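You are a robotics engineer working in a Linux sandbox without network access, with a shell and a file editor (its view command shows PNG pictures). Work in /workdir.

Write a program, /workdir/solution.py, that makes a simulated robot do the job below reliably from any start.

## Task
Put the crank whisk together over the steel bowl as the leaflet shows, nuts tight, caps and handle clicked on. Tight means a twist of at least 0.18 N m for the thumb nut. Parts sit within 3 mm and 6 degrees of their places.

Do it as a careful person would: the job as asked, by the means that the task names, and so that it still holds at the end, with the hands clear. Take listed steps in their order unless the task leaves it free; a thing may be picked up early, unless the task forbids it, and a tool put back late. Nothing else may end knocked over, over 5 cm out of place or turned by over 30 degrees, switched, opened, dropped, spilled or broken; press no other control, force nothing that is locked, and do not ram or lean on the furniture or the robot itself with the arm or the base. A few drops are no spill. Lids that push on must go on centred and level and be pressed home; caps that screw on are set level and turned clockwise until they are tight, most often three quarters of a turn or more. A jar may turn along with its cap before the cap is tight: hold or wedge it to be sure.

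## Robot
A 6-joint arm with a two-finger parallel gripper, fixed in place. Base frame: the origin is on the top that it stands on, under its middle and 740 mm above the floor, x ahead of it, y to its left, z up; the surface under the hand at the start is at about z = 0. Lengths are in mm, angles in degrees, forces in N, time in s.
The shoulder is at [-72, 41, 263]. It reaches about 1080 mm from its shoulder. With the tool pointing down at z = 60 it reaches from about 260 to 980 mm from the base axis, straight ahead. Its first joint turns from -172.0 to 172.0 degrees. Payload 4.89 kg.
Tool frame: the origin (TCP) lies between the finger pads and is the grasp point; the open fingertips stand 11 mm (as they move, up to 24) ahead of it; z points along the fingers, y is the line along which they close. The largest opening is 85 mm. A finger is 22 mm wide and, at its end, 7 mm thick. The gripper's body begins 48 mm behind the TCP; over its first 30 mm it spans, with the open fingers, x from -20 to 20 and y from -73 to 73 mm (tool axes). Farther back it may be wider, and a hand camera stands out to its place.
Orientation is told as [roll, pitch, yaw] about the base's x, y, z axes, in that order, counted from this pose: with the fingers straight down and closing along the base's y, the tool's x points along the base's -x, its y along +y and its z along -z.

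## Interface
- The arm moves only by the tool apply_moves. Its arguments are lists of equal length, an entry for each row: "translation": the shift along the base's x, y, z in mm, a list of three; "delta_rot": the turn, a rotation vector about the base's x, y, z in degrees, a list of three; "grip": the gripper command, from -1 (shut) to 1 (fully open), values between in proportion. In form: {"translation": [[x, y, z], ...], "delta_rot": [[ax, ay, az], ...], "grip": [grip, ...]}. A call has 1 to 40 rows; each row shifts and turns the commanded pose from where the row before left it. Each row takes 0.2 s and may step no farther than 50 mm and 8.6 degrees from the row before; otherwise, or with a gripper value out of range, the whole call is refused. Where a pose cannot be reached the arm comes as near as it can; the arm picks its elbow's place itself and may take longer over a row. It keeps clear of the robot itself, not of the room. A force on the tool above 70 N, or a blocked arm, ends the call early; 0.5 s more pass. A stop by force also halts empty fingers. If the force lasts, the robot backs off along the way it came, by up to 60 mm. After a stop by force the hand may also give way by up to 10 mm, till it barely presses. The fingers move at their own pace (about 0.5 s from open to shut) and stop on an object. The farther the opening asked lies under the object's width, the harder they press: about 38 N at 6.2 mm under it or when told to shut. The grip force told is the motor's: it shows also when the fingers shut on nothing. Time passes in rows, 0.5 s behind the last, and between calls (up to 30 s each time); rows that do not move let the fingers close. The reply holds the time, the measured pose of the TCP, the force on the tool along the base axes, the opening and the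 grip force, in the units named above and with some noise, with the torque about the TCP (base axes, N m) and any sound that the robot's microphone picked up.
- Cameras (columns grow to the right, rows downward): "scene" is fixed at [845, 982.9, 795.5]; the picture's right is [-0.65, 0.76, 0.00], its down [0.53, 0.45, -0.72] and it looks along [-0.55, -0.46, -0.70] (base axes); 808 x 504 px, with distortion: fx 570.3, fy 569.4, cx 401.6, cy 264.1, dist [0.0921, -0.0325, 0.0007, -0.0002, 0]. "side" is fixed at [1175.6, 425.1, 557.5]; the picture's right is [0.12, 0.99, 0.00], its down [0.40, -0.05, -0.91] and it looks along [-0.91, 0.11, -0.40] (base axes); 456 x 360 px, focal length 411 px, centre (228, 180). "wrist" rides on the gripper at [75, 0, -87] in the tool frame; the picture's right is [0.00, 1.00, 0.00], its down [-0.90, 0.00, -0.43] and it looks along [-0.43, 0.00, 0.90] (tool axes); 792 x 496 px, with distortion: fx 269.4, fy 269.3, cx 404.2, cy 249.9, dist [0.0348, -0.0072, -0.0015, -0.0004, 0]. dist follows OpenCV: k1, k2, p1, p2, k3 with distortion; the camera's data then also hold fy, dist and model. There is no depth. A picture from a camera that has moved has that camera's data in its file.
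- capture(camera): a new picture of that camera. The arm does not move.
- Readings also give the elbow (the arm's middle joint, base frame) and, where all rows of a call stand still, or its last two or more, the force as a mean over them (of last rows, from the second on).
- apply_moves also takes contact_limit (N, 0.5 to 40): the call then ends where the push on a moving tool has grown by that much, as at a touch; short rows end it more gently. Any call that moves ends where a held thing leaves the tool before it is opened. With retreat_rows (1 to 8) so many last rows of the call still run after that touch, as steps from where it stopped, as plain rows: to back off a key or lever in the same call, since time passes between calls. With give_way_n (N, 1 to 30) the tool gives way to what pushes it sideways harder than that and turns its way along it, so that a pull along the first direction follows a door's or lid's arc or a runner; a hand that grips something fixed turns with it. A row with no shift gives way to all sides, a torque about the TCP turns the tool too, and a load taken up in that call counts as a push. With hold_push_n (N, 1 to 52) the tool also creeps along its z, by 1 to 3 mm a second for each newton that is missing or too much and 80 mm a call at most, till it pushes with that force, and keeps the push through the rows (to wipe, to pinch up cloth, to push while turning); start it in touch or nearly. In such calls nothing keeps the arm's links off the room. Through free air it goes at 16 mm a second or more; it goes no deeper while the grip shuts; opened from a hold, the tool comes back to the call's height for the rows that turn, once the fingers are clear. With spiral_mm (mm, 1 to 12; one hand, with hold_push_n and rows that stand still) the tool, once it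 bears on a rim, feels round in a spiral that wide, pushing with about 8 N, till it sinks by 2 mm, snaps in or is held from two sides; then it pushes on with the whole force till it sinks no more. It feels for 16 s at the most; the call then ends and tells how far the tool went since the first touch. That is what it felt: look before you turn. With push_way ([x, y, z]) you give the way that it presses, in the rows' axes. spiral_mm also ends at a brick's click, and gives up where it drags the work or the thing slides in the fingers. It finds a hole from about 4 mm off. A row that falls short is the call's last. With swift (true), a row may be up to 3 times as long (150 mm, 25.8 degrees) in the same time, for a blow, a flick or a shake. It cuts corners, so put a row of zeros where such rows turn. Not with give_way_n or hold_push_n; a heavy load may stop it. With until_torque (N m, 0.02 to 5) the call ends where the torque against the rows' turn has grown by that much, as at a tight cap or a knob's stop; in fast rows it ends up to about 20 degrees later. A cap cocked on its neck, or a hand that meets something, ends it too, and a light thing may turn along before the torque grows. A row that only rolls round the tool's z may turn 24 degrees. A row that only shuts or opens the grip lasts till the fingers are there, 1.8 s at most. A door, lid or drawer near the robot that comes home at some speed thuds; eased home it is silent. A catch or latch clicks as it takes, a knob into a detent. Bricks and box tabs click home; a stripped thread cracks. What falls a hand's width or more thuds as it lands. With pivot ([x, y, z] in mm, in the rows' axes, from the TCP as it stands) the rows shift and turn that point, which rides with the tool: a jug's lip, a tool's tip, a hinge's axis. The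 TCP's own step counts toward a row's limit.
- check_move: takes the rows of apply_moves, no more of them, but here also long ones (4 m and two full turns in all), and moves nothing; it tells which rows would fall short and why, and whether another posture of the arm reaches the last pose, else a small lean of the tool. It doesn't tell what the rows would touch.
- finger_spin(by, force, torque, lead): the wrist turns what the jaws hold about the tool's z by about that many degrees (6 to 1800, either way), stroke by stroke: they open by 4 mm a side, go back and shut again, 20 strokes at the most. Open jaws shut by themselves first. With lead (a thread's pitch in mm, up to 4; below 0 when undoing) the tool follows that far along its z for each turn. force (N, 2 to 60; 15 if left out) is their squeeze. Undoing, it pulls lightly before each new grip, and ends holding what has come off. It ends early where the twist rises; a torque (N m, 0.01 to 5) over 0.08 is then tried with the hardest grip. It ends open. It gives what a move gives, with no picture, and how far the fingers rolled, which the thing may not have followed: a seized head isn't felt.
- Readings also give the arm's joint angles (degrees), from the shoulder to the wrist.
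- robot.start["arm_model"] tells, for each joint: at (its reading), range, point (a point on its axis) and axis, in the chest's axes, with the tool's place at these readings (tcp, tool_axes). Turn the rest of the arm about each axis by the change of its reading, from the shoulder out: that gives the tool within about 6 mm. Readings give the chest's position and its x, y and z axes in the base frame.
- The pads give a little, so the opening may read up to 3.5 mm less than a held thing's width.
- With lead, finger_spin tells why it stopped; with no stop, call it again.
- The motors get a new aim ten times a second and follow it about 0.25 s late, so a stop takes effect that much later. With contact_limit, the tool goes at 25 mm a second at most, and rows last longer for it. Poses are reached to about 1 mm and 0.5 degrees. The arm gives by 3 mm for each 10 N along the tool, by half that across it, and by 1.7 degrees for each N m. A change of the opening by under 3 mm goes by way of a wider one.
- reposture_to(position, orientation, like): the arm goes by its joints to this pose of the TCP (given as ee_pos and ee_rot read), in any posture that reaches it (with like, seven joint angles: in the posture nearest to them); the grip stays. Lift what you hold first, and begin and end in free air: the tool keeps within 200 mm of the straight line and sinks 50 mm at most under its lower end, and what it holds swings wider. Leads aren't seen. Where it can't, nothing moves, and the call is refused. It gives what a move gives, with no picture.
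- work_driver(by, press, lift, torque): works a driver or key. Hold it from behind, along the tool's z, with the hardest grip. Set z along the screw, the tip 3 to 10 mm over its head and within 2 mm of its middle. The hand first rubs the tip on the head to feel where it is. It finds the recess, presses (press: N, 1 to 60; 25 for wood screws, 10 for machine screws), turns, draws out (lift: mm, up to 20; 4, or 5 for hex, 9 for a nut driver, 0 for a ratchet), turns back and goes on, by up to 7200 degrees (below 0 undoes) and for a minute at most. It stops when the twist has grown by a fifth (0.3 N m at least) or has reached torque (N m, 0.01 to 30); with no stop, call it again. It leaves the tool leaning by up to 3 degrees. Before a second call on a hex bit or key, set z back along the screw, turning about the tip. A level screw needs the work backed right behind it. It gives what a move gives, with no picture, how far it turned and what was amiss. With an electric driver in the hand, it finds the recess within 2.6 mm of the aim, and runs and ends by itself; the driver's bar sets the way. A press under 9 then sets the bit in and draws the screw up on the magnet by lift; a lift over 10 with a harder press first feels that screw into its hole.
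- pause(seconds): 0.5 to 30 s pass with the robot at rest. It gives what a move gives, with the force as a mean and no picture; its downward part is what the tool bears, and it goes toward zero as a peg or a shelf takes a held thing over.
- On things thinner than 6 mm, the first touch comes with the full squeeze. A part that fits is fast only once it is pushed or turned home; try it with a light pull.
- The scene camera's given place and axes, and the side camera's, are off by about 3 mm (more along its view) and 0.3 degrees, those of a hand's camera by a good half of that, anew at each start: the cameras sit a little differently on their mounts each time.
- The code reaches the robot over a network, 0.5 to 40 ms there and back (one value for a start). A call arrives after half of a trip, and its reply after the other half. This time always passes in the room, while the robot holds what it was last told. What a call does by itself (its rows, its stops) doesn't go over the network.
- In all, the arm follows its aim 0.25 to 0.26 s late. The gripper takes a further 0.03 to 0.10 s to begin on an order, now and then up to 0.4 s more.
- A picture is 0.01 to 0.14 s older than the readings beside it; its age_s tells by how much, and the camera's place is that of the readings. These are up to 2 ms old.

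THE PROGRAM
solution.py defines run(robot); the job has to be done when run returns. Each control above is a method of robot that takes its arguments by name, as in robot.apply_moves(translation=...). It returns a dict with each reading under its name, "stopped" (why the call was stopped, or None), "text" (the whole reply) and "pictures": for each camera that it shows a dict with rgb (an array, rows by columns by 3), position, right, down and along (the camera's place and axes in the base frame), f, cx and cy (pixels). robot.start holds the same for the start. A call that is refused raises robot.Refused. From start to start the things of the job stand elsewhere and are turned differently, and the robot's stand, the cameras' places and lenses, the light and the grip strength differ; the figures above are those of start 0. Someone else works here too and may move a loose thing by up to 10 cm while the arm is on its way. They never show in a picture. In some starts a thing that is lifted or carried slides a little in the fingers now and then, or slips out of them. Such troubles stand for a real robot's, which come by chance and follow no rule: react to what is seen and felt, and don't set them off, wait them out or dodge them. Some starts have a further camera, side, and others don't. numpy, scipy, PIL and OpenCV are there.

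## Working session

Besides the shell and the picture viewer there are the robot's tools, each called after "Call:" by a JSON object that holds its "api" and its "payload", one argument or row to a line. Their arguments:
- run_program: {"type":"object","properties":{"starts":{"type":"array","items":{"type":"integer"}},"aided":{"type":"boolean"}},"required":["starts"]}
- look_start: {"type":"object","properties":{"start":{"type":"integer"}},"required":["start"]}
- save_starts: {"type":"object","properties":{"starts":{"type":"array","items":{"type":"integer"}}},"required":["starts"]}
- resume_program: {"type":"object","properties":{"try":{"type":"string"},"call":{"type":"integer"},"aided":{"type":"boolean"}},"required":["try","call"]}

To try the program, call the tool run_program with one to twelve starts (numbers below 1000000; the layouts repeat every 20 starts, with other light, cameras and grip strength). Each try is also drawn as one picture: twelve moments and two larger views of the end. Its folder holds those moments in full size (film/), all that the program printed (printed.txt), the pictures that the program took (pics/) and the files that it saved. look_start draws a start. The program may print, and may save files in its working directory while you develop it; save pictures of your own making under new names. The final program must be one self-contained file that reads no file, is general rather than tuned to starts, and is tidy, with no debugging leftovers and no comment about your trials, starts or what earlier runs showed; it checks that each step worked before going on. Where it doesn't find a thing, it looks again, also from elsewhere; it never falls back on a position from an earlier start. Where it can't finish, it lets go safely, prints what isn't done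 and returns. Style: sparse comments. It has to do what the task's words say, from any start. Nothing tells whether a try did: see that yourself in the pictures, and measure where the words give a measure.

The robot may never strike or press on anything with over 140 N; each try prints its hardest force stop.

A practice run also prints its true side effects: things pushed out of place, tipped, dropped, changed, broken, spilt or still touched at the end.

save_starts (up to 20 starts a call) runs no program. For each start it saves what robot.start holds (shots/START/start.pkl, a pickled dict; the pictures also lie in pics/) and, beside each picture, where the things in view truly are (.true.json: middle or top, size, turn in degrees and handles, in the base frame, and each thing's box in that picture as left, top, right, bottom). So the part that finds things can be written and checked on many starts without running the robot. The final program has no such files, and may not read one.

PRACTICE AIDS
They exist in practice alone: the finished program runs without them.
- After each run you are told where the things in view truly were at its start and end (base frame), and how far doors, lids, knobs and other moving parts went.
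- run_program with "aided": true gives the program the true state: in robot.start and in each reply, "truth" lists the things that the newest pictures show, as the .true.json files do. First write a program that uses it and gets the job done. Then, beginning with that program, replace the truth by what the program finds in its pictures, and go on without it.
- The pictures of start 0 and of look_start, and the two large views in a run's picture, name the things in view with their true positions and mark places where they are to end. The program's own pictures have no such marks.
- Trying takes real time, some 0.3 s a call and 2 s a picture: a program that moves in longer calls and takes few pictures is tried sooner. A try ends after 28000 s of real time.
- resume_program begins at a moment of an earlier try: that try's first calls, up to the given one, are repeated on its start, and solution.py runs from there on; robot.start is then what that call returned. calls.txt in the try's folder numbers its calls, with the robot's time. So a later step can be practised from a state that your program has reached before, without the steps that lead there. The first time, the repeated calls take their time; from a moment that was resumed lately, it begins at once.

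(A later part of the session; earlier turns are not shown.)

View /workdir/v/sc0.png

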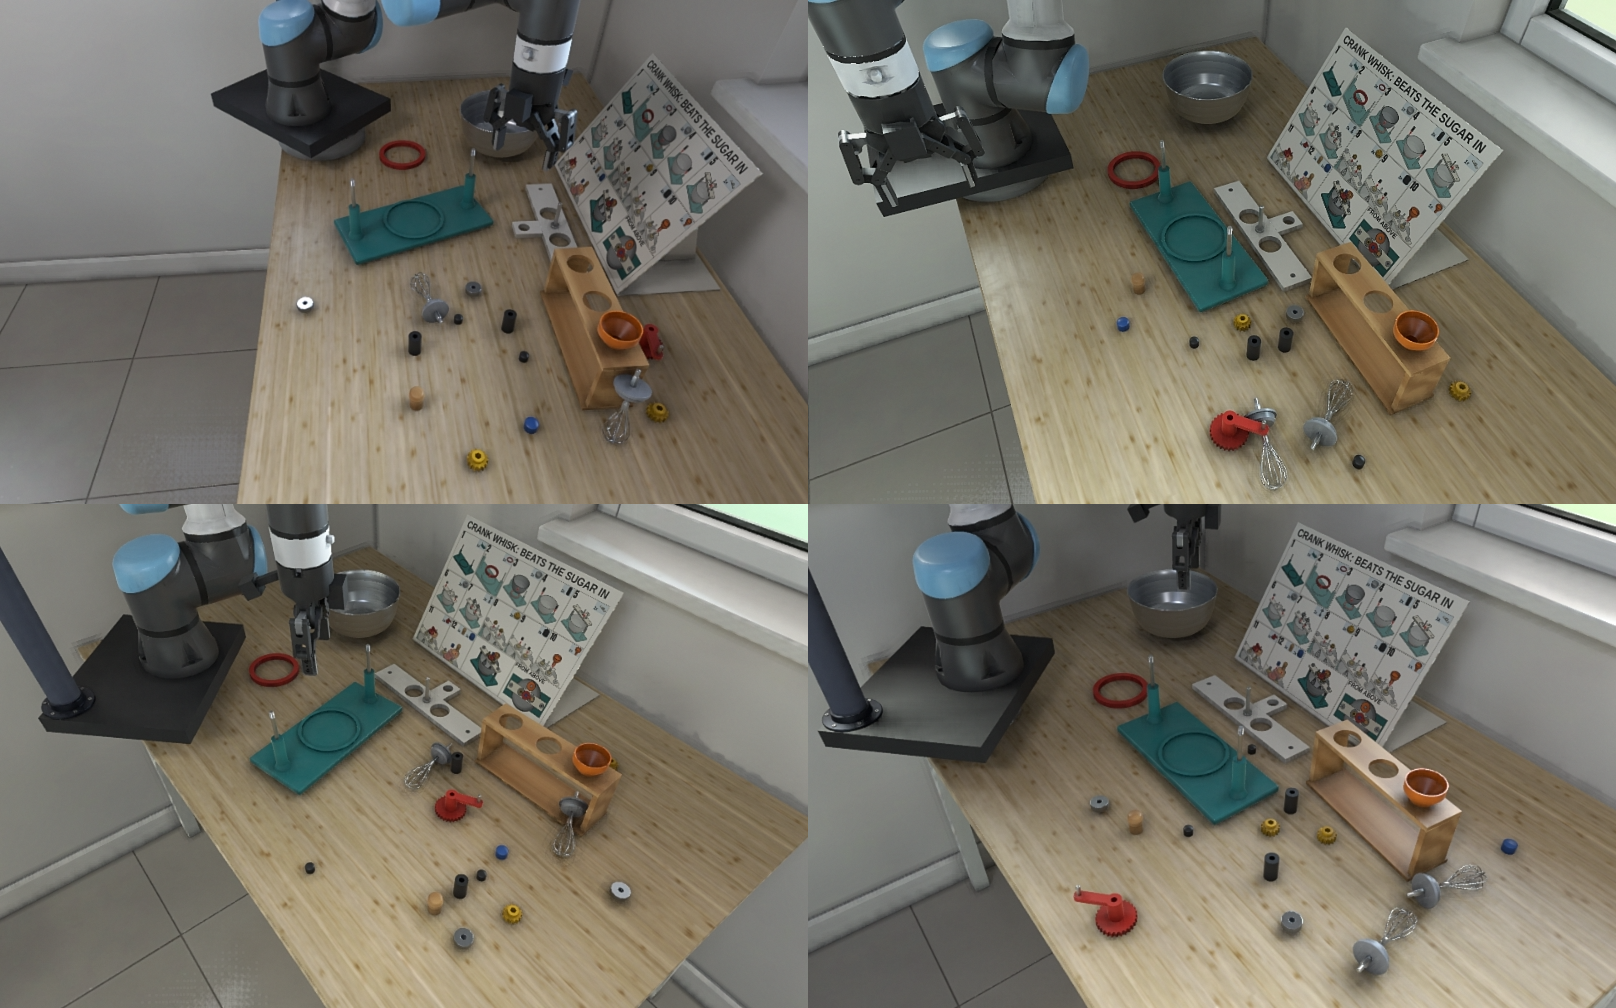

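View /workdir/v/sc4.png

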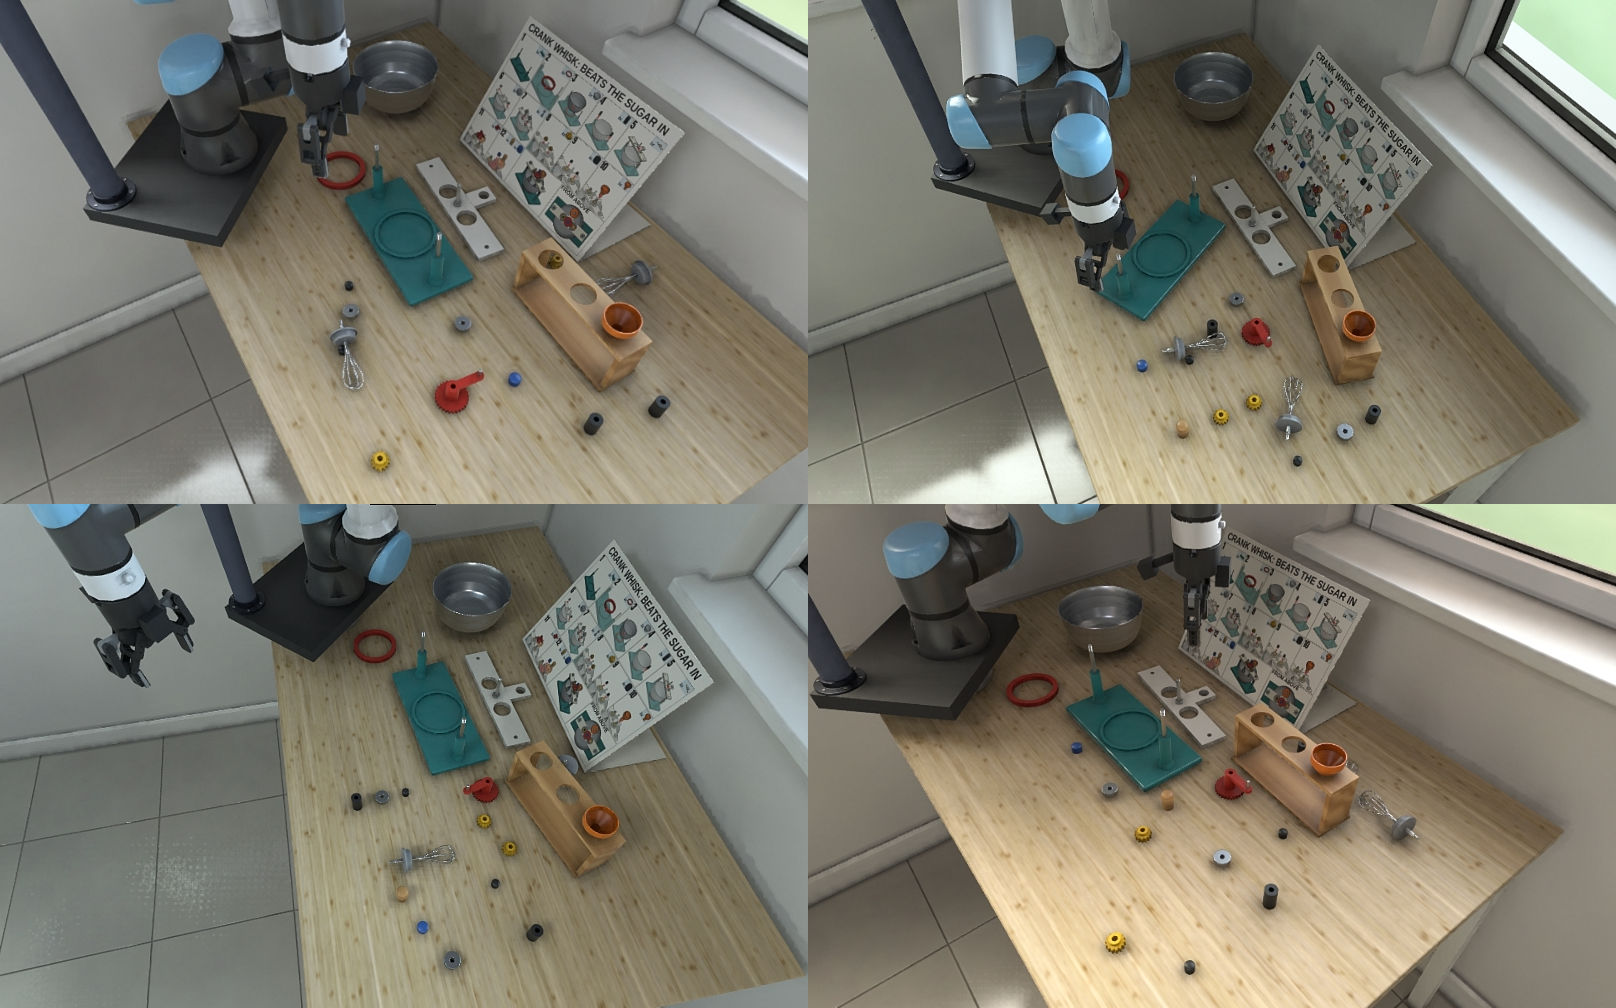

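View /workdir/v/sc8.png

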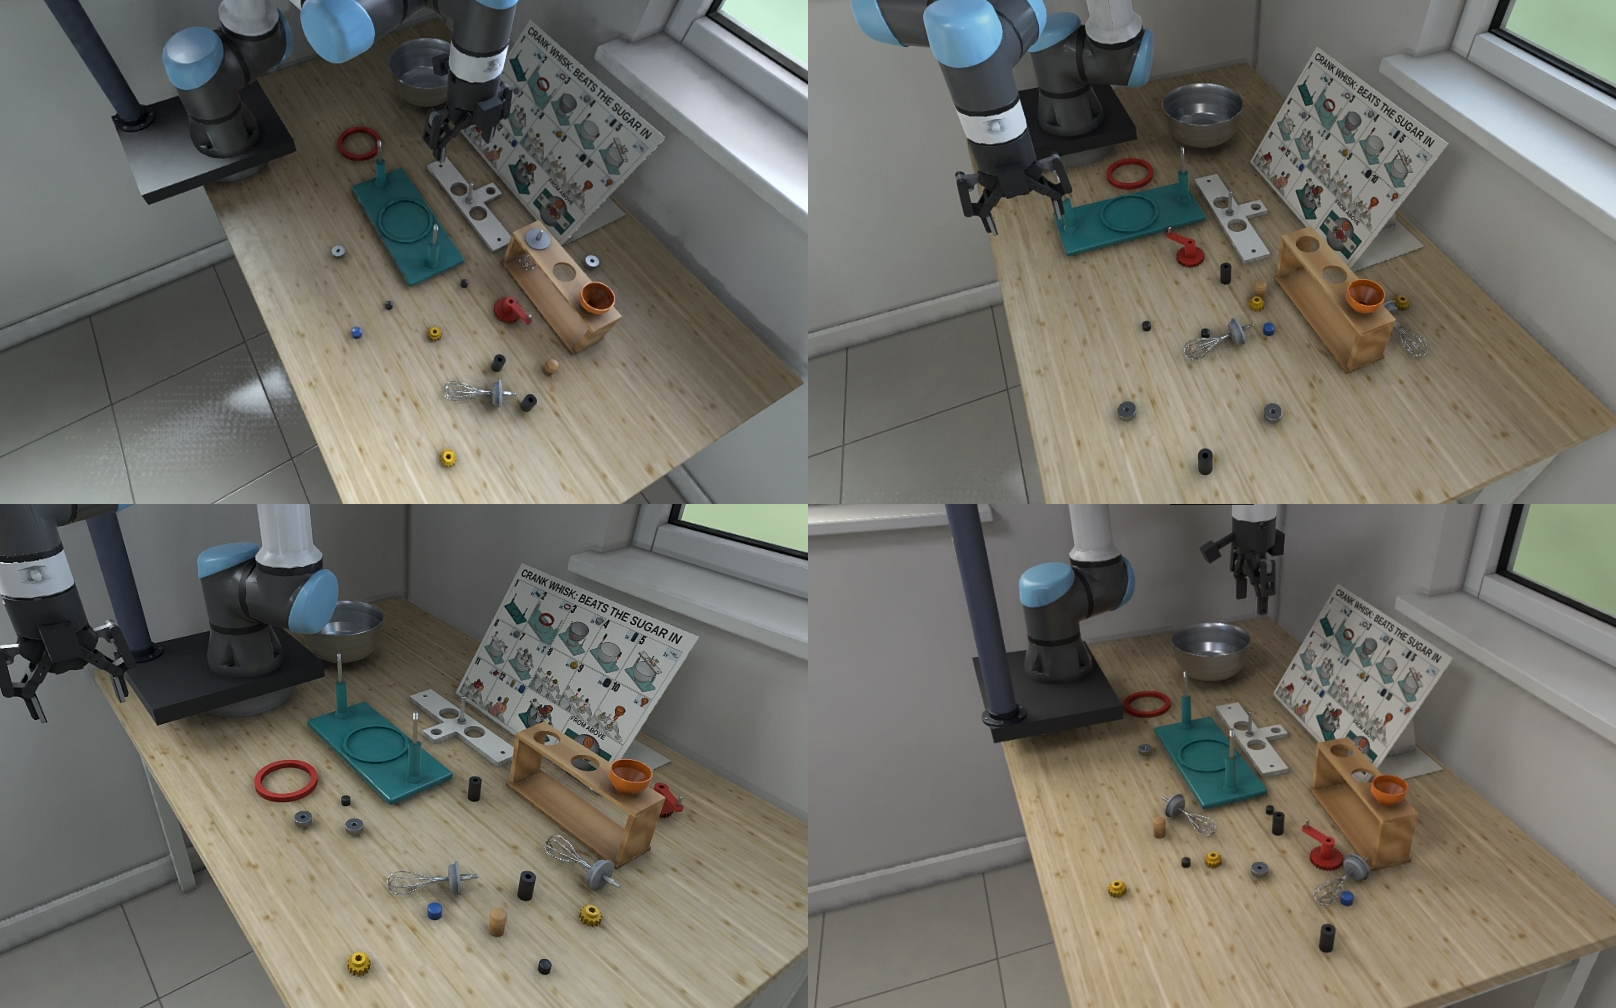

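View /workdir/v/sc12.png

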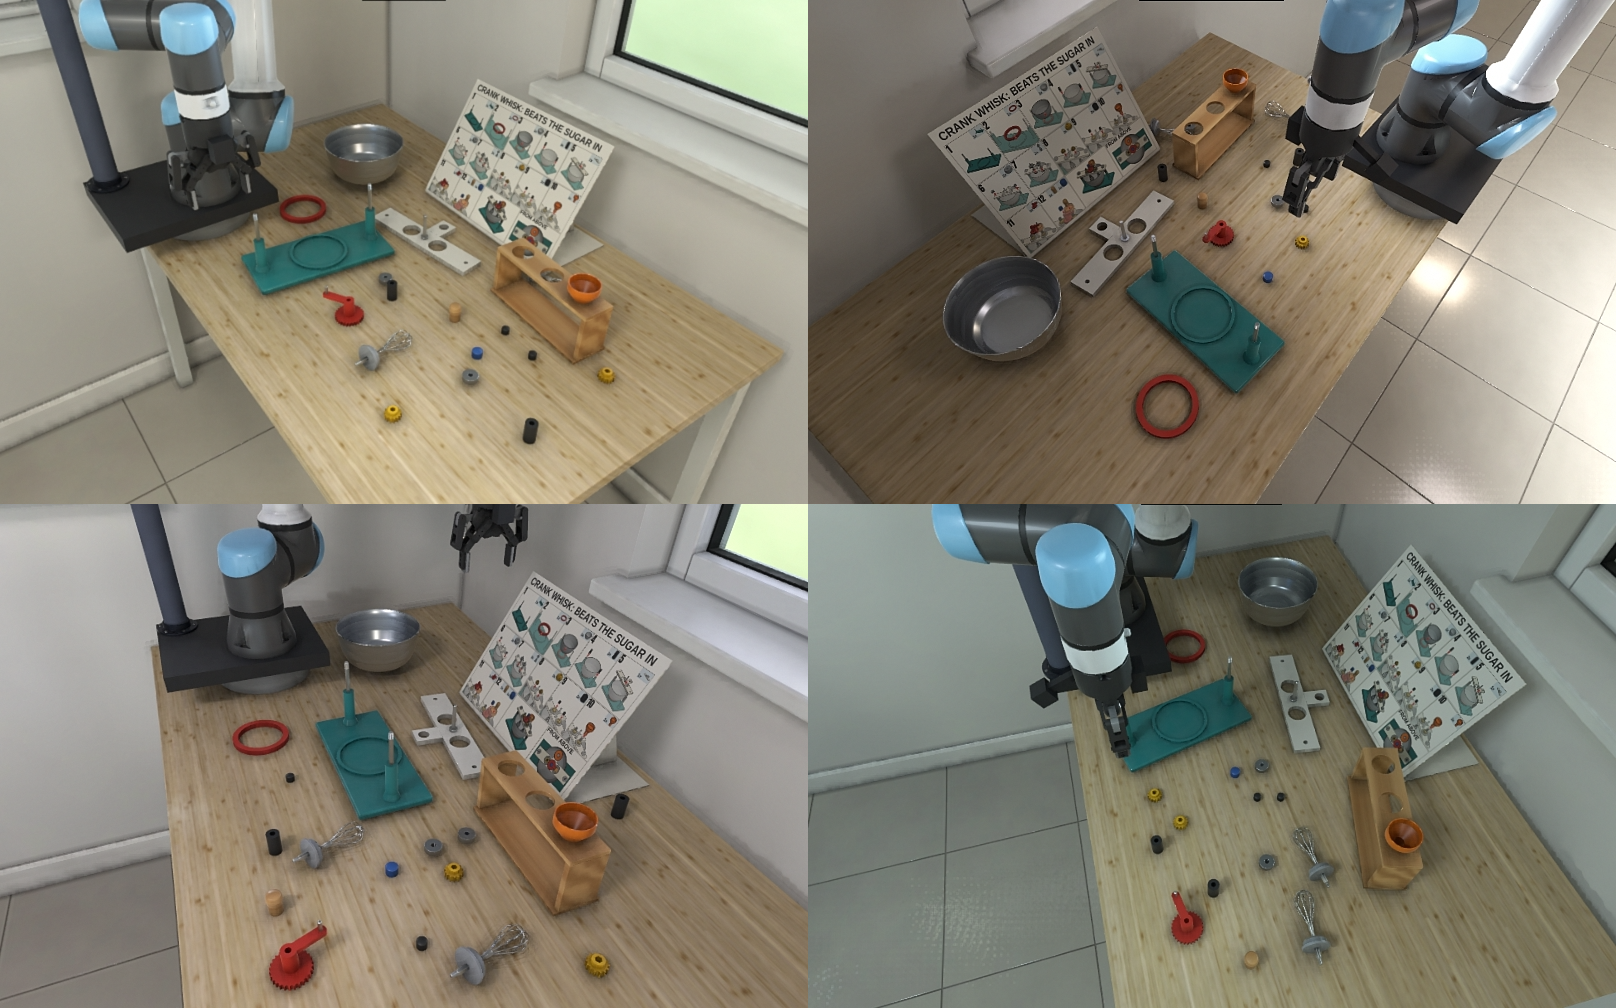

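View /workdir/v/sc16.png

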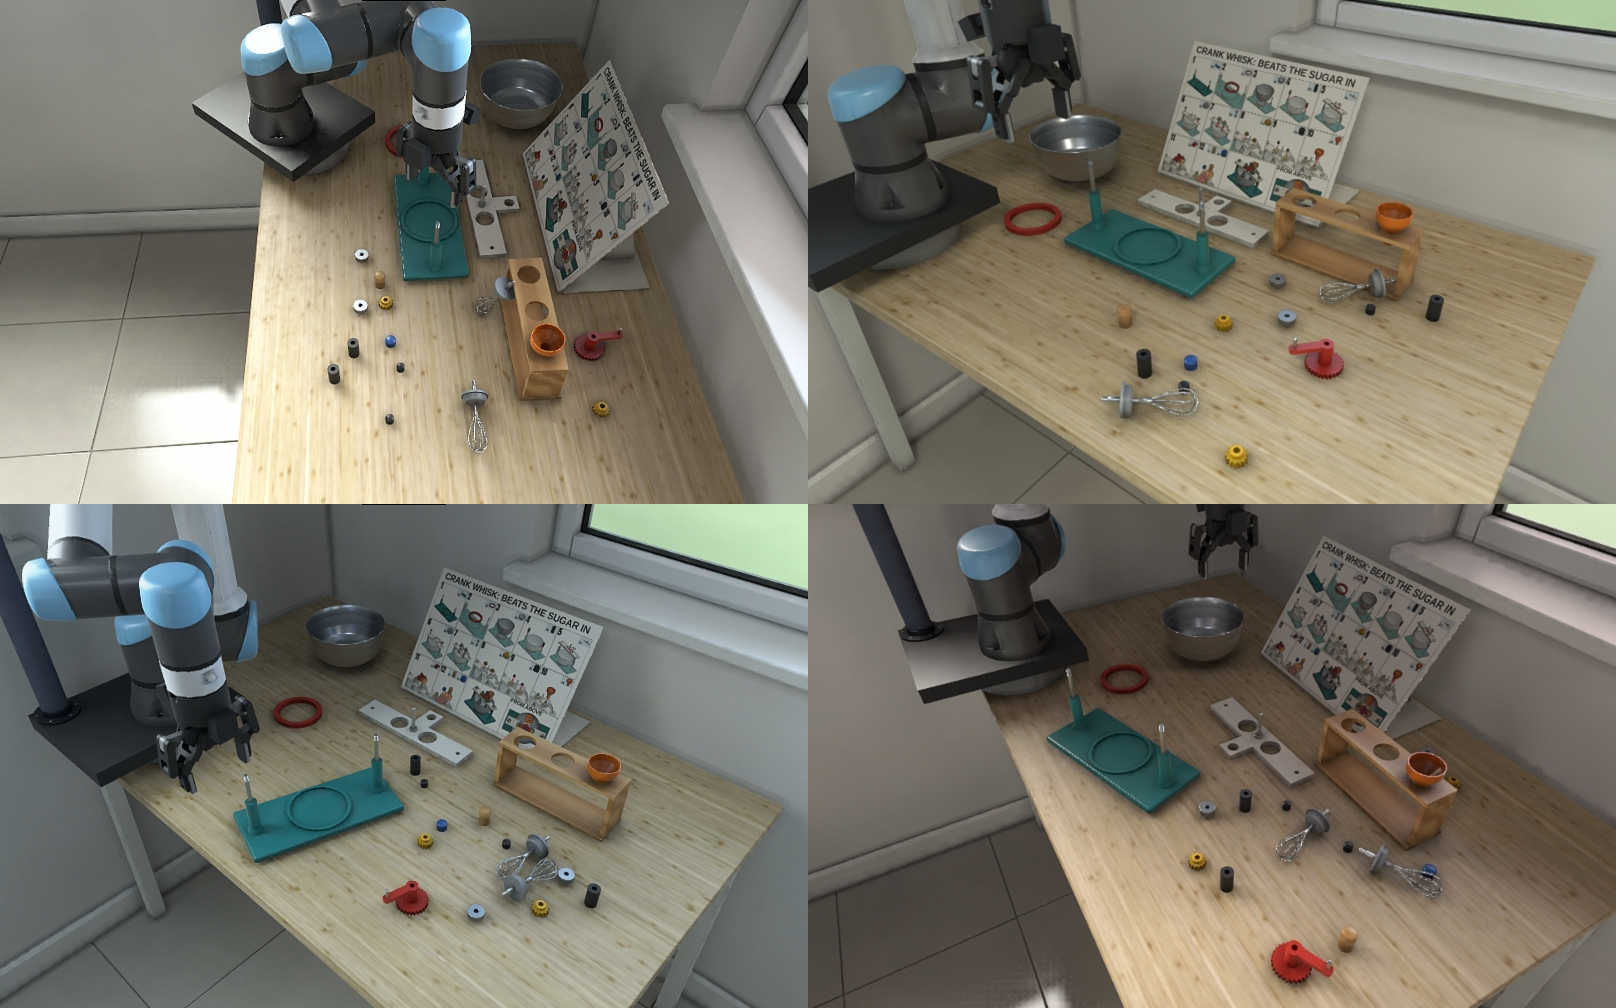

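```bash
cd /workdir; cat > truth.py <<'E'
import json,glob
def truth(i):
    out=[]
    for f in sorted(glob.glob(f'/workdir/shots/{i}/pics/*.true.json')):
        for t in json.load(open(f))['things']:
            if not any(o['name']==t['name'] and o['centre']==t['centre'] for o in out): out.append(t)
    return out
E
python3 -c "
from truth import truth
import collections, math
for i in range(20):
    T=truth(i)
    c=collections.Counter(t['name'] for t in T)
    print(i,len(T), 'maxr', max(round(math.hypot(*t['centre'][:2])) for t in T), 'minr', min(round(math.hypot(*t['centre'][:2])) for t in T))
    for t in T:
        if t['name'] in('wire whisk','whisk stand','footed steel bowl') or t['tilt']>0 or (t['foot_top_z'][0]>0 and 'funnel' not in t['name']): print('    ',t['name'],t['centre'],t['yaw'],t['tilt'], round(math.hypot(*t['centre'][:2])))
names={}
for i in range(20):
    for t in truth(i): names.setdefault(t['name'],set()).add(tuple(t['size']))
for k,v in names.items(): print(k,v)
print(set(k for i in range(20) for t in truth(i) for k in t))
"
```

```text
0 16 maxr 994 minr 223
     whisk stand [121.0, 401.0, 79.0] 154.0 0 419
     footed steel bowl [-244.0, 371.0, 52.0] 45.0 0 444
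     wire whisk [290.0, 931.0, 64.0] 105.0 17 975
     wire whisk [279.0, 566.0, 22.0] -30.0 85 631
1 16 maxr 995 minr 288
     whisk stand [381.0, 290.0, 79.0] 4.0 0 479
     footed steel bowl [-3.0, 488.0, 52.0] -82.0 0 488
     wire whisk [801.0, 324.0, 22.0] -142.0 85 864
     wire whisk [798.0, 219.0, 22.0] -115.0 85 828
2 16 maxr 1005 minr 236
     whisk stand [383.0, -97.0, 79.0] 58.0 0 395
     footed steel bowl [381.0, 300.0, 52.0] 44.0 0 485
     wire whisk [597.0, -169.0, 22.0] 148.0 85 620
     wire whisk [850.0, -284.0, 26.0] 9.0 80 896
3 16 maxr 931 minr 307
     whisk stand [470.0, -81.0, 79.0] -45.0 0 477
     footed steel bowl [344.0, 379.0, 52.0] -55.0 0 512
     wire whisk [875.0, -319.0, 22.0] -57.0 85 931
     wire whisk [786.0, -429.0, 22.0] 149.0 85 895
4 16 maxr 1011 minr 295
     whisk stand [470.0, -59.0, 79.0] -49.0 0 474
     footed steel bowl [336.0, 368.0, 52.0] -116.0 0 498
     wire whisk [903.0, -66.0, 22.0] -51.0 85 905
     wire whisk [438.0, -349.0, 22.0] 31.0 85 560
5 16 maxr 1013 minr 211
     whisk stand [415.0, -191.0, 79.0] 75.0 0 457
     footed steel bowl [361.0, 319.0, 52.0] 106.0 0 482
     wire whisk [562.0, -386.0, 22.0] -54.0 86 682
     wire whisk [778.0, -452.0, 22.0] 176.0 85 900
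6 16 maxr 996 minr 209
     whisk stand [462.0, -146.0, 79.0] -39.0 0 485
     footed steel bowl [358.0, 185.0, 52.0] -47.0 0 403
     wire whisk [623.0, -479.0, 22.0] -45.0 85 786
     wire whisk [780.0, -172.0, 64.0] -43.0 17 799
7 16 maxr 1030 minr 222
     whisk stand [475.0, -142.0, 79.0] -45.0 0 496
     footed steel bowl [334.0, 196.0, 52.0] -44.0 0 387
     wire whisk [982.0, -312.0, 22.0] 41.0 85 1030
     wire whisk [906.0, -243.0, 25.0] 160.0 80 938
8 16 maxr 942 minr 328
     whisk stand [424.0, 277.0, 79.0] -2.0 0 506
     footed steel bowl [57.0, 545.0, 52.0] -158.0 0 548
     wire whisk [655.0, 454.0, 78.0] 0.0 0 797
     wire whisk [844.0, 205.0, 22.0] 149.0 85 869
9 16 maxr 935 minr 212
     whisk stand [348.0, 44.0, 79.0] 89.0 0 351
     footed steel bowl [111.0, 316.0, 52.0] -173.0 0 335
     wire whisk [835.0, 393.0, 23.0] -84.0 86 923
     wire whisk [741.0, 89.0, 22.0] 4.0 85 746
10 16 maxr 898 minr 274
     whisk stand [362.0, 124.0, 79.0] 0.0 0 383
     footed steel bowl [-27.0, 273.0, 52.0] -71.0 0 274
     wire whisk [804.0, 214.0, 22.0] -85.0 85 832
     wire whisk [709.0, 7.0, 22.0] 150.0 85 709
11 16 maxr 922 minr 256
     whisk stand [295.0, -345.0, 79.0] -90.0 0 454
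     footed steel bowl [450.0, 30.0, 52.0] 91.0 0 451
     wire whisk [187.0, -521.0, 22.0] 29.0 85 554
     wire whisk [373.0, -775.0, 22.0] -66.0 85 860
12 16 maxr 996 minr 236
     whisk stand [312.0, 137.0, 79.0] -97.0 0 341
     footed steel bowl [72.0, 416.0, 52.0] -17.0 0 422
     wire whisk [675.0, 484.0, 22.0] -64.0 85 831
     wire whisk [649.0, 79.0, 22.0] 9.0 85 654
13 16 maxr 947 minr 209
     whisk stand [176.0, 599.0, 79.0] -6.0 0 624
     footed steel bowl [445.0, 836.0, 52.0] -89.0 0 947
     wire whisk [570.0, 257.0, 22.0] 111.0 86 625
     wire whisk [364.0, 21.0, 22.0] -93.0 85 365
14 16 maxr 1008 minr 281
     whisk stand [440.0, 125.0, 79.0] 0.0 0 457
     footed steel bowl [66.0, 273.0, 52.0] 125.0 0 281
     wire whisk [916.0, 136.0, 22.0] 17.0 85 926
     wire whisk [646.0, -12.0, 22.0] -158.0 85 646
15 16 maxr 881 minr 224
     whisk stand [142.0, -324.0, 79.0] -166.0 0 354
     footed steel bowl [478.0, -17.0, 52.0] 173.0 0 478
     wire whisk [311.0, -721.0, 22.0] -175.0 85 785
     wire whisk [257.0, -843.0, 22.0] -5.0 85 881
16 16 maxr 941 minr 255
     whisk stand [3.0, 405.0, 79.0] 46.0 0 405
     footed steel bowl [-432.0, 329.0, 52.0] -36.0 0 543
     wire whisk [98.0, 656.0, 62.0] -160.0 26 663
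     wire whisk [307.0, 772.0, 22.0] 134.0 85 831
17 16 maxr 1000 minr 247
     whisk stand [427.0, 236.0, 79.0] 1.0 0 488
     footed steel bowl [89.0, 396.0, 52.0] -8.0 0 406
     wire whisk [809.0, 342.0, 26.0] 133.0 82 878
     wire whisk [683.0, -62.0, 23.0] 123.0 86 686
18 16 maxr 991 minr 300
     whisk stand [455.0, 60.0, 79.0] 70.0 0 459
     footed steel bowl [70.0, 500.0, 52.0] -32.0 0 505
     wire whisk [863.0, 191.0, 22.0] -8.0 85 884
     wire whisk [826.0, 233.0, 22.0] 175.0 85 858
19 16 maxr 1005 minr 263
     whisk stand [427.0, 86.0, 79.0] 18.0 0 436
     footed steel bowl [151.0, 428.0, 52.0] -1.0 0 454
     wire whisk [910.0, 361.0, 22.0] -64.0 85 979
     wire whisk [778.0, 279.0, 22.0] 18.0 85 827
whisk stand {(310.0, 140.0, 158.0)}
bowl ring {(112.0, 112.0, 11.0)}
footed steel bowl {(199.0, 199.0, 103.0)}
gear bridge {(294.0, 113.0, 73.0)}
spacer {(22.0, 22.0, 40.0)}
wire whisk {(50.0, 50.0, 131.0)}
small gear {(27.0, 27.0, 18.0)}
crank gear {(84.0, 55.0, 63.0)}
sugar funnel {(58.0, 58.0, 63.0)}
thumb nut {(30.0, 30.0, 16.0)}
spindle cap {(16.0, 16.0, 14.0)}
{'box', 'size', 'tilt', 'foot_top_z', 'yaw', 'centre', 'name'}
```

```bash
cd /workdir; cat > geo.py <<'E'
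import numpy as np, cv2
from scipy.spatial.transform import Rotation as Rot
R0=np.diag([-1.,1,-1])
def cam_R(p): return np.array([p['right'],p['down'],p['along']],float)
def cam_K(p): return np.array([[p['f'],0,p['cx']],[0,p.get('fy',p['f']),p['cy']],[0,0,1.]])
def cam_D(p): return np.array(p.get('dist',[0,0,0,0,0]),float)
def project(p,P):
    P=np.asarray(P,float); sh=P.shape[:-1]
    c=(P.reshape(-1,3)-p['position'])@cam_R(p).T
    x=c[:,0]/c[:,2]; y=c[:,1]/c[:,2]; k=cam_D(p); r2=x*x+y*y
    g=1+k[0]*r2+k[1]*r2*r2
    xd=x*g+2*k[2]*x*y+k[3]*(r2+2*x*x); yd=y*g+k[2]*(r2+2*y*y)+2*k[3]*x*y
    K=cam_K(p)
    return np.stack([K[0,0]*xd+K[0,2],K[1,1]*yd+K[1,2]],-1).reshape(*sh,2)
def ray(p,uv):
    uv=np.asarray(uv,float); sh=uv.shape[:-1]
    n=cv2.undistortPoints(uv.reshape(-1,1,2),cam_K(p),cam_D(p)).reshape(-1,2)
    d=np.c_[n,np.ones(len(n))]@cam_R(p)
    return (d/np.linalg.norm(d,axis=1,keepdims=True)).reshape(*sh,3)
def onplane(p,uv,z=0):
    d=ray(p,uv); o=np.asarray(p['position'],float)
    return o+d*((z-o[2])/d[...,2])[...,None]
def tri(ps,uvs):
    A=np.zeros((3,3)); b=np.zeros(3)
    for p,uv in zip(ps,uvs):
        d=ray(p,uv); M=np.eye(3)-np.outer(d,d); A+=M; b+=M@np.asarray(p['position'])
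    return np.linalg.solve(A,b)
E
python3 -c "
from geo import *
import pickle
d=pickle.load(open('shots/1/start.pkl','rb'));p=d['pictures']['scene']
print(onplane(p,[[1267-808,158],[1387-808,286]]))
d=pickle.load(open('shots/13/start.pkl','rb'));p=d['pictures']['scene']
print(onplane(p,[[1030-808,255],[1160-808,150]]))
"
```

```text
[[ 1.98826470e+02  5.34298965e+02  0.00000000e+00]
 [ 6.13396534e+02  5.59549506e+02 -1.13686838e-13]]
[[ 5.69825455e+02  7.18245589e+02 -1.13686838e-13]
 [ 5.62510666e+02  3.05646151e+02  0.00000000e+00]]
```

```bash
cd /workdir; cat > lib0.py <<'E'
import numpy as np, cv2, pickle, os, time
from scipy.spatial.transform import Rotation as Rot
from geo import *
def Rz(a): return Rot.from_euler('z',a,degrees=True).as_matrix()
def Rv(v): return Rot.from_rotvec(np.asarray(v,float),degrees=True).as_matrix()
def tool(yaw,lean=0): return Rz(yaw)@Rv([0,-lean,0])@R0
class Arm:
    def __init__(s,robot):
        s.r=robot; s.last=robot.start; s.sync(); s.g=1.0; s.n=0
    def pose(s):
        return np.array(s.last['ee_pos'],float), Rot.from_euler('xyz',s.last['ee_rot'],degrees=True).as_matrix()@R0
    def sync(s): s.p,s.R=s.pose()
    def rows(s,T,D,G,**k):
        r=s.r.apply_moves(translation=[list(map(float,t)) for t in T],delta_rot=[list(map(float,d)) for d in D],grip=[float(g) for g in G],**k)
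        s.last=r; s.g=G[-1]
        for t,d in zip(T,D): s.p=s.p+t; s.R=Rv(d)@s.R
        if r['stopped'] or k: s.sync()
        return r
    def go(s,p=None,R=None,g=None,step=40,rstep=8,hold=0,**k):
        p=s.p if p is None else np.asarray(p,float); R=s.R if R is None else R; g=s.g if g is None else g
        d=p-s.p; rv=Rot.from_matrix(R@s.R.T).as_rotvec(degrees=True)
        n=int(max(1,np.ceil(np.linalg.norm(d)/step),np.ceil(np.linalg.norm(rv)/rstep)))
        T=[d/n]*n+[np.zeros(3)]*hold; D=[rv/n]*n+[np.zeros(3)]*hold
        for i in range(0,len(T),40):
            r=s.rows(T[i:i+40],D[i:i+40],[g]*len(T[i:i+40]),**k)
            if r['stopped']: print('STOP',r['stopped']); break
        return r
    def snap(s,name,cam='wrist'):
        r=s.r.capture(camera=cam); p=r['pictures'][cam]
        pickle.dump(dict(p,ee_pos=r.get('ee_pos'),ee_rot=r.get('ee_rot'),truth=r.get('truth'),grip=r.get('grip_width')),open(name+'.pkl','wb'))
        return p
E
cat > solution.py <<'E'
import os,sys
print(os.getcwd(), os.listdir('.'), os.path.exists('/workdir/lib0.py'), sys.version)
sys.path.insert(0,'/workdir')
from lib0 import *
def run(robot):
    print([k for k in dir(robot) if not k.startswith('__')])
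    a=Arm(robot)
    r=a.go([400,300,350],tool(93,0))
    print(r['text']); print(list(r), list(r['pictures']))
    A=np.array([199,534,0.]);B=np.array([613,560,0.]);u=(B-A)/np.linalg.norm(B-A)
    back=np.cross([0,0,1],u); up=back*0.5+np.array([0,0,0.866]); n=np.cross(u,up)
    R=tool(93,45)
    a.go(None,R)
    for v in (230,150,90):
      for x in (60,160,260,360):
        c=A+u*x+up*v+n*175
        p=c-R@np.array([75,0,-87])
        p[2]=max(p[2],150)
        r=a.go(p,R,hold=1)
        a.snap(f'leaf_{v}_{x}')
        print(v,x,p,r['ee_pos'],r['ee_rot'])
    print(r['text'])
E
```

```text
(no output)
```

Call:
{"api": "run_program", "payload": {
  "starts": [1],
  "aided": true
}}

```text
start 1: the program ran to its end; ended at 25 s after 26 calls; force stops 0; side effects: none; picture: runs/002_start1/film.png
truly, at the start (base frame, mm): whisk stand middle [381.0, 290.0, 79.0], turned 4.0 degrees; bowl ring middle [129.0, 258.0, 6.0], turned -16.0 degrees; footed steel bowl middle [-3.0, 488.0, 52.0], turned -82.0 degrees; gear bridge middle [406.0, 442.0, 37.0], turned 0.0 degrees; spacer middle [650.0, 277.0, 20.0], turned 160.0 degrees; wire whisk middle [801.0, 324.0, 22.0], turned -142.0 degrees; small gear middle [839.0, 535.0, 9.0], turned -117.0 degrees; spacer middle [657.0, 331.0, 20.0], turned -90.0 degrees; wire whisk middle [798.0, 219.0, 22.0], turned -115.0 degrees; small gear middle [588.0, 288.0, 9.0], turned 159.0 degrees; crank gear middle [767.0, 193.0, 32.0], turned 47.0 degrees; sugar funnel middle [785.0, 455.0, 116.0], turned 0.0 degrees; thumb nut middle [715.0, 542.0, 8.0], turned 179.0 degrees; spindle cap middle [592.0, 197.0, 7.0], turned -68.0 degrees; thumb nut middle [610.0, 376.0, 8.0], turned -114.0 degrees; spindle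 cap middle [874.0, 329.0, 7.0], turned 29.0 degrees
truly, at the end (base frame, mm): whisk stand middle [381.0, 290.0, 79.0], turned 4.0 degrees; bowl ring middle [129.0, 258.0, 6.0], turned -16.0 degrees; footed steel bowl middle [-3.0, 488.0, 52.0], turned -82.0 degrees; gear bridge middle [406.0, 442.0, 37.0], turned 0.0 degrees; spacer middle [650.0, 277.0, 20.0], turned 160.0 degrees; wire whisk middle [801.0, 324.0, 22.0], turned -142.0 degrees; small gear middle [839.0, 535.0, 9.0], turned -117.0 degrees; spacer middle [657.0, 331.0, 20.0], turned -90.0 degrees; wire whisk middle [798.0, 219.0, 22.0], turned -115.0 degrees; small gear middle [588.0, 288.0, 9.0], turned 159.0 degrees; crank gear middle [767.0, 193.0, 32.0], turned 47.0 degrees; sugar funnel middle [785.0, 455.0, 116.0], turned 0.0 degrees; thumb nut middle [715.0, 542.0, 8.0], turned 179.0 degrees; spindle cap middle [592.0, 197.0, 7.0], turned -68.0 degrees; thumb nut middle [610.0, 376.0, 8.0], turned -114.0 degrees; spindle cap middle [874.0, 329.0, 7.0], turned 29.0 degrees
/workdir/runs/002_start1 ['.link', 'solution.py', 'printed.txt'] True 3.13.15 (main, Aug  5 2026, 12:25:43) [GCC 15.3.0]
['Refused', '_answer', '_n', 'start']
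time_s: 3.2
ee_pos: [398.8, 302.3, 351.5]
ee_rot: [0.0, 0.0, 93.3]
force: [0.5, -0.1, 0.2]
ft_torque: [0.0, 0.04, 0.02]
grip_width: 85.4
gripper_force: 0.1
joint angles: [24.5, -6.3, 0.0, 109.9, 103.5, 90.0, -68.7]
elbow: [14.9, -12.7, 687.7]
joints allow a turn about the tool's z of: [240.0, -100.0]
chest position: [-0.0, 0.1, 262.9]
chest axes: [[1.0, 0.0001, 0.0], [-0.0001, 1.0, 0.0], [0.0, 0.0, 1.0]]
['stopped', 'text', 'time_s', 'ee_pos', 'ee_rot', 'force', 'ft_torque', 'grip_width', 'gripper_force', 'joint angles', 'elbow', "joints allow a turn about the tool's z of", 'chest position', 'chest axes', 'truth', 'pictures'] []
230 60 [255.17777196 615.67688255 278.19471863] [255.9, 616.2, 277.5] [-0.1, -45.0, 93.2]
230 160 [354.98114925 621.9447275  278.19471863] [353.9, 621.5, 281.1] [0.0, -45.0, 93.2]
230 260 [454.78452655 628.21257245 278.19471863] [455.6, 627.8, 277.2] [0.0, -45.0, 93.2]
230 360 [554.58790385 634.4804174  278.19471863] [556.9, 635.1, 278.2] [0.0, -45.0, 93.2]
150 60 [257.68490994 575.75553163 208.91471863] [258.6, 575.4, 207.8] [-0.1, -45.1, 93.2]
150 160 [357.48828723 582.02337658 208.91471863] [360.4, 581.1, 206.3] [0.0, -45.0, 93.2]
150 260 [457.29166453 588.29122153 208.91471863] [458.9, 590.7, 205.8] [0.0, -45.0, 93.2]
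150 360 [557.09504183 594.55906648 208.91471863] [557.0, 595.0, 206.7] [0.0, -45.0, 93.2]
90 60 [259.56526342 545.81451844 156.95471863] [260.8, 546.8, 157.6] [-0.1, -45.0, 93.2]
90 160 [359.36864072 552.08236339 156.95471863] [358.2, 551.9, 154.8] [0.0, -45.1, 93.2]
90 260 [459.17201802 558.35020834 156.95471863] [461.0, 558.3, 157.7] [0.0, -45.0, 93.2]
90 360 [558.97539531 564.61805329 156.95471863] [558.5, 565.5, 159.7] [0.0, -45.0, 93.2]
time_s: 24.9
ee_pos: [558.5, 565.5, 159.7]
ee_rot: [0.0, -45.0, 93.2]
force: [0.2, 0.6, 0.3]
ft_torque: [0.0, 0.01, -0.02]
grip_width: 85.4
gripper_force: 0.0
joint angles: [25.8, 40.3, 0.0, 98.0, 159.4, 49.2, -59.4]
elbow: [303.7, 124.6, 584.9]
joints allow a turn about the tool's z of: [230.0, -110.0]
chest position: [-0.0, 0.1, 262.9]
chest axes: [[1.0, -0.0001, 0.0], [0.0001, 1.0, 0.0], [0.0, 0.0, 1.0]]
```

```bash
cd /workdir; ls runs/002_start1 runs/002_start1/pics; cat runs/002_start1/calls.txt | head; python3 -c "
import pickle,cv2,numpy as np
p=pickle.load(open('runs/002_start1/leaf_150_160.pkl','rb'))
print({k:v for k,v in p.items() if k not in('rgb','truth')})
cv2.imwrite('v/a.png',cv2.resize(p['rgb'][::-1,::-1,::-1],None,fx=2,fy=2,interpolation=cv2.INTER_CUBIC))
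"
```

```text
runs/002_start1:
calls.txt
film
film.png
leaf_150_160.pkl
leaf_150_260.pkl
leaf_150_360.pkl
leaf_150_60.pkl
leaf_230_160.pkl
leaf_230_260.pkl
leaf_230_360.pkl
leaf_230_60.pkl
leaf_90_160.pkl
leaf_90_260.pkl
leaf_90_360.pkl
leaf_90_60.pkl
pics
printed.txt
solution.py

runs/002_start1/pics:
000_scene.json
000_scene.png
000_side.json
000_side.png
000_wrist.json
000_wrist.png
005_wrist.json
005_wrist.png
007_wrist.json
007_wrist.png
009_wrist.json
009_wrist.png
011_wrist.json
011_wrist.png
014_wrist.json
014_wrist.png
016_wrist.json
016_wrist.png
018_wrist.json
018_wrist.png
020_wrist.json
020_wrist.png
023_wrist.json
023_wrist.png
025_wrist.json
025_wrist.png
027_wrist.json
027_wrist.png
029_wrist.json
029_wrist.png
1 3.2 s apply_moves
2 4.9 s apply_moves
3 7.5 s apply_moves
4 7.5 s capture
5 8.8 s apply_moves
6 8.9 s capture
7 10.2 s apply_moves
8 10.3 s capture
9 11.7 s apply_moves
10 11.7 s capture
{'position': array([365.6, 466.5, 214.3]), 'right': array([-0.9986, -0.0536, -0.001 ]), 'down': array([-0.0189,  0.3333,  0.9427]), 'along': array([-0.0501,  0.9413, -0.3338]), 'f': 269.4, 'cx': 404.2, 'cy': 249.9, 'fy': 269.3, 'dist': array([ 0.0348, -0.0072, -0.0015, -0.0004,  0.    ]), 'model': 'radial', 'age_s': 0.023, 'ee_pos': None, 'ee_rot': None, 'grip': None}
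```

View /workdir/v/a.png

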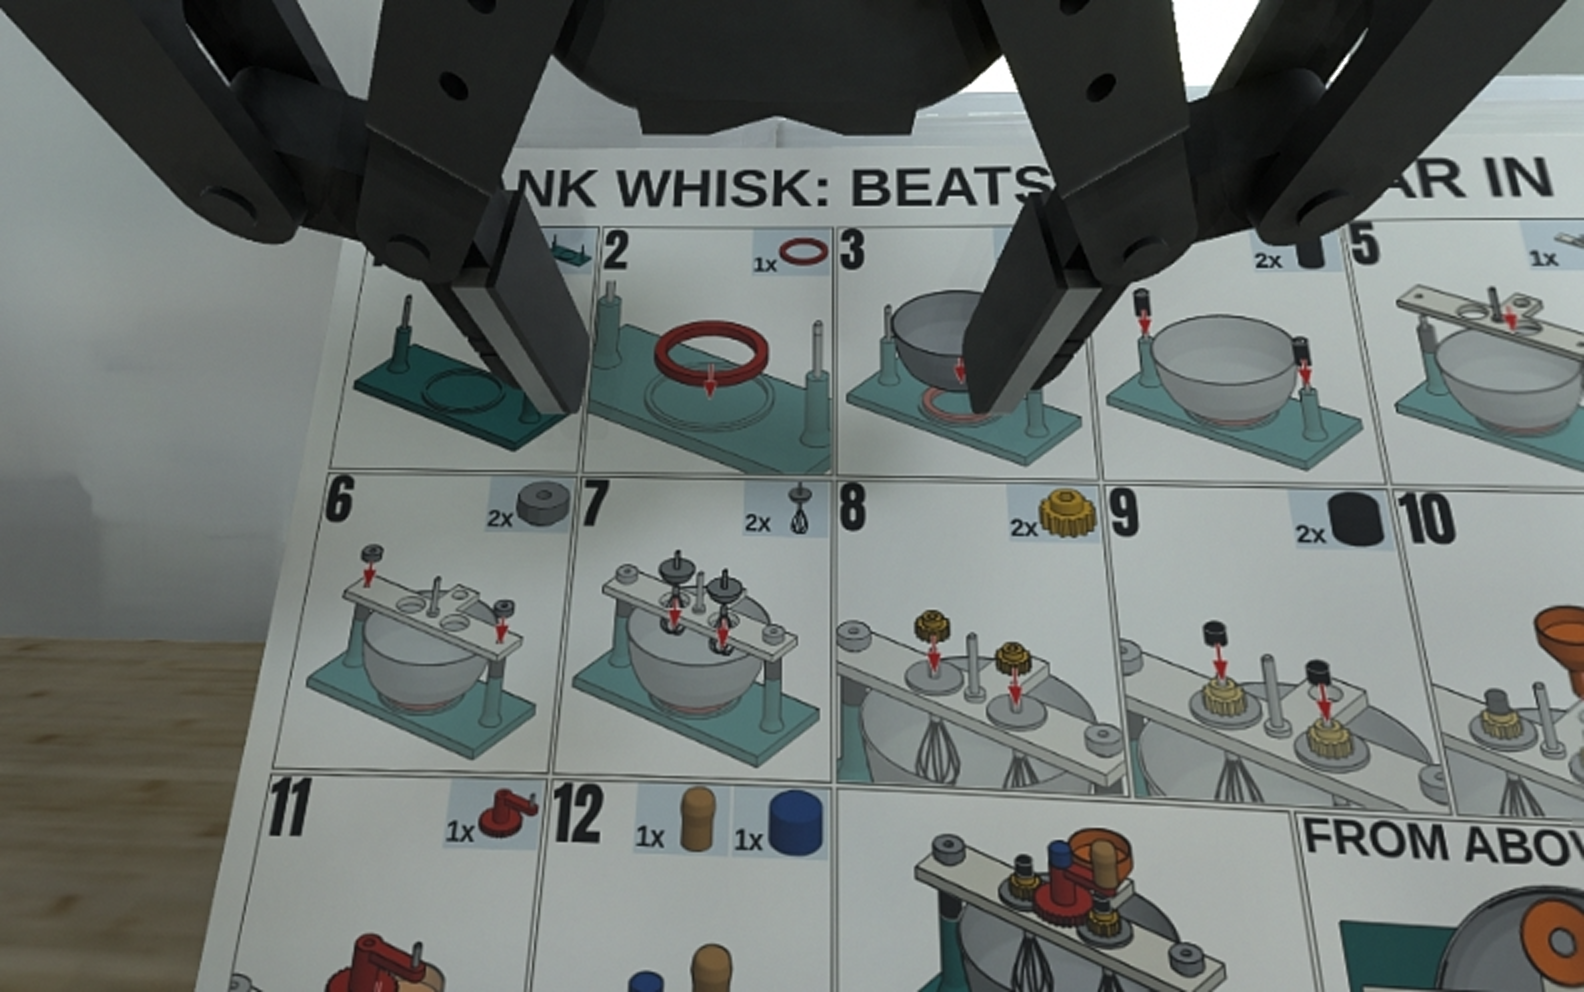

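```bash
cd /workdir; cat > leaf.py <<'E'
import pickle,cv2,numpy as np
from geo import *
L=lambda n:pickle.load(open(f'runs/002_start1/leaf_{n}.pkl','rb'))
ims=[]
for n in ('90_60','90_160','90_260','90_360','150_260','150_360'):
    p=L(n); im=p['rgb'][::-1,::-1,::-1][150:,150:650]
    ims.append(cv2.resize(im,None,fx=1.6,fy=1.6,interpolation=cv2.INTER_CUBIC))
cv2.imwrite('v/a.png',np.vstack([np.hstack(ims[i:i+2]) for i in (0,2,4)]))
E
python3 leaf.py
```

```text
(no output)
```

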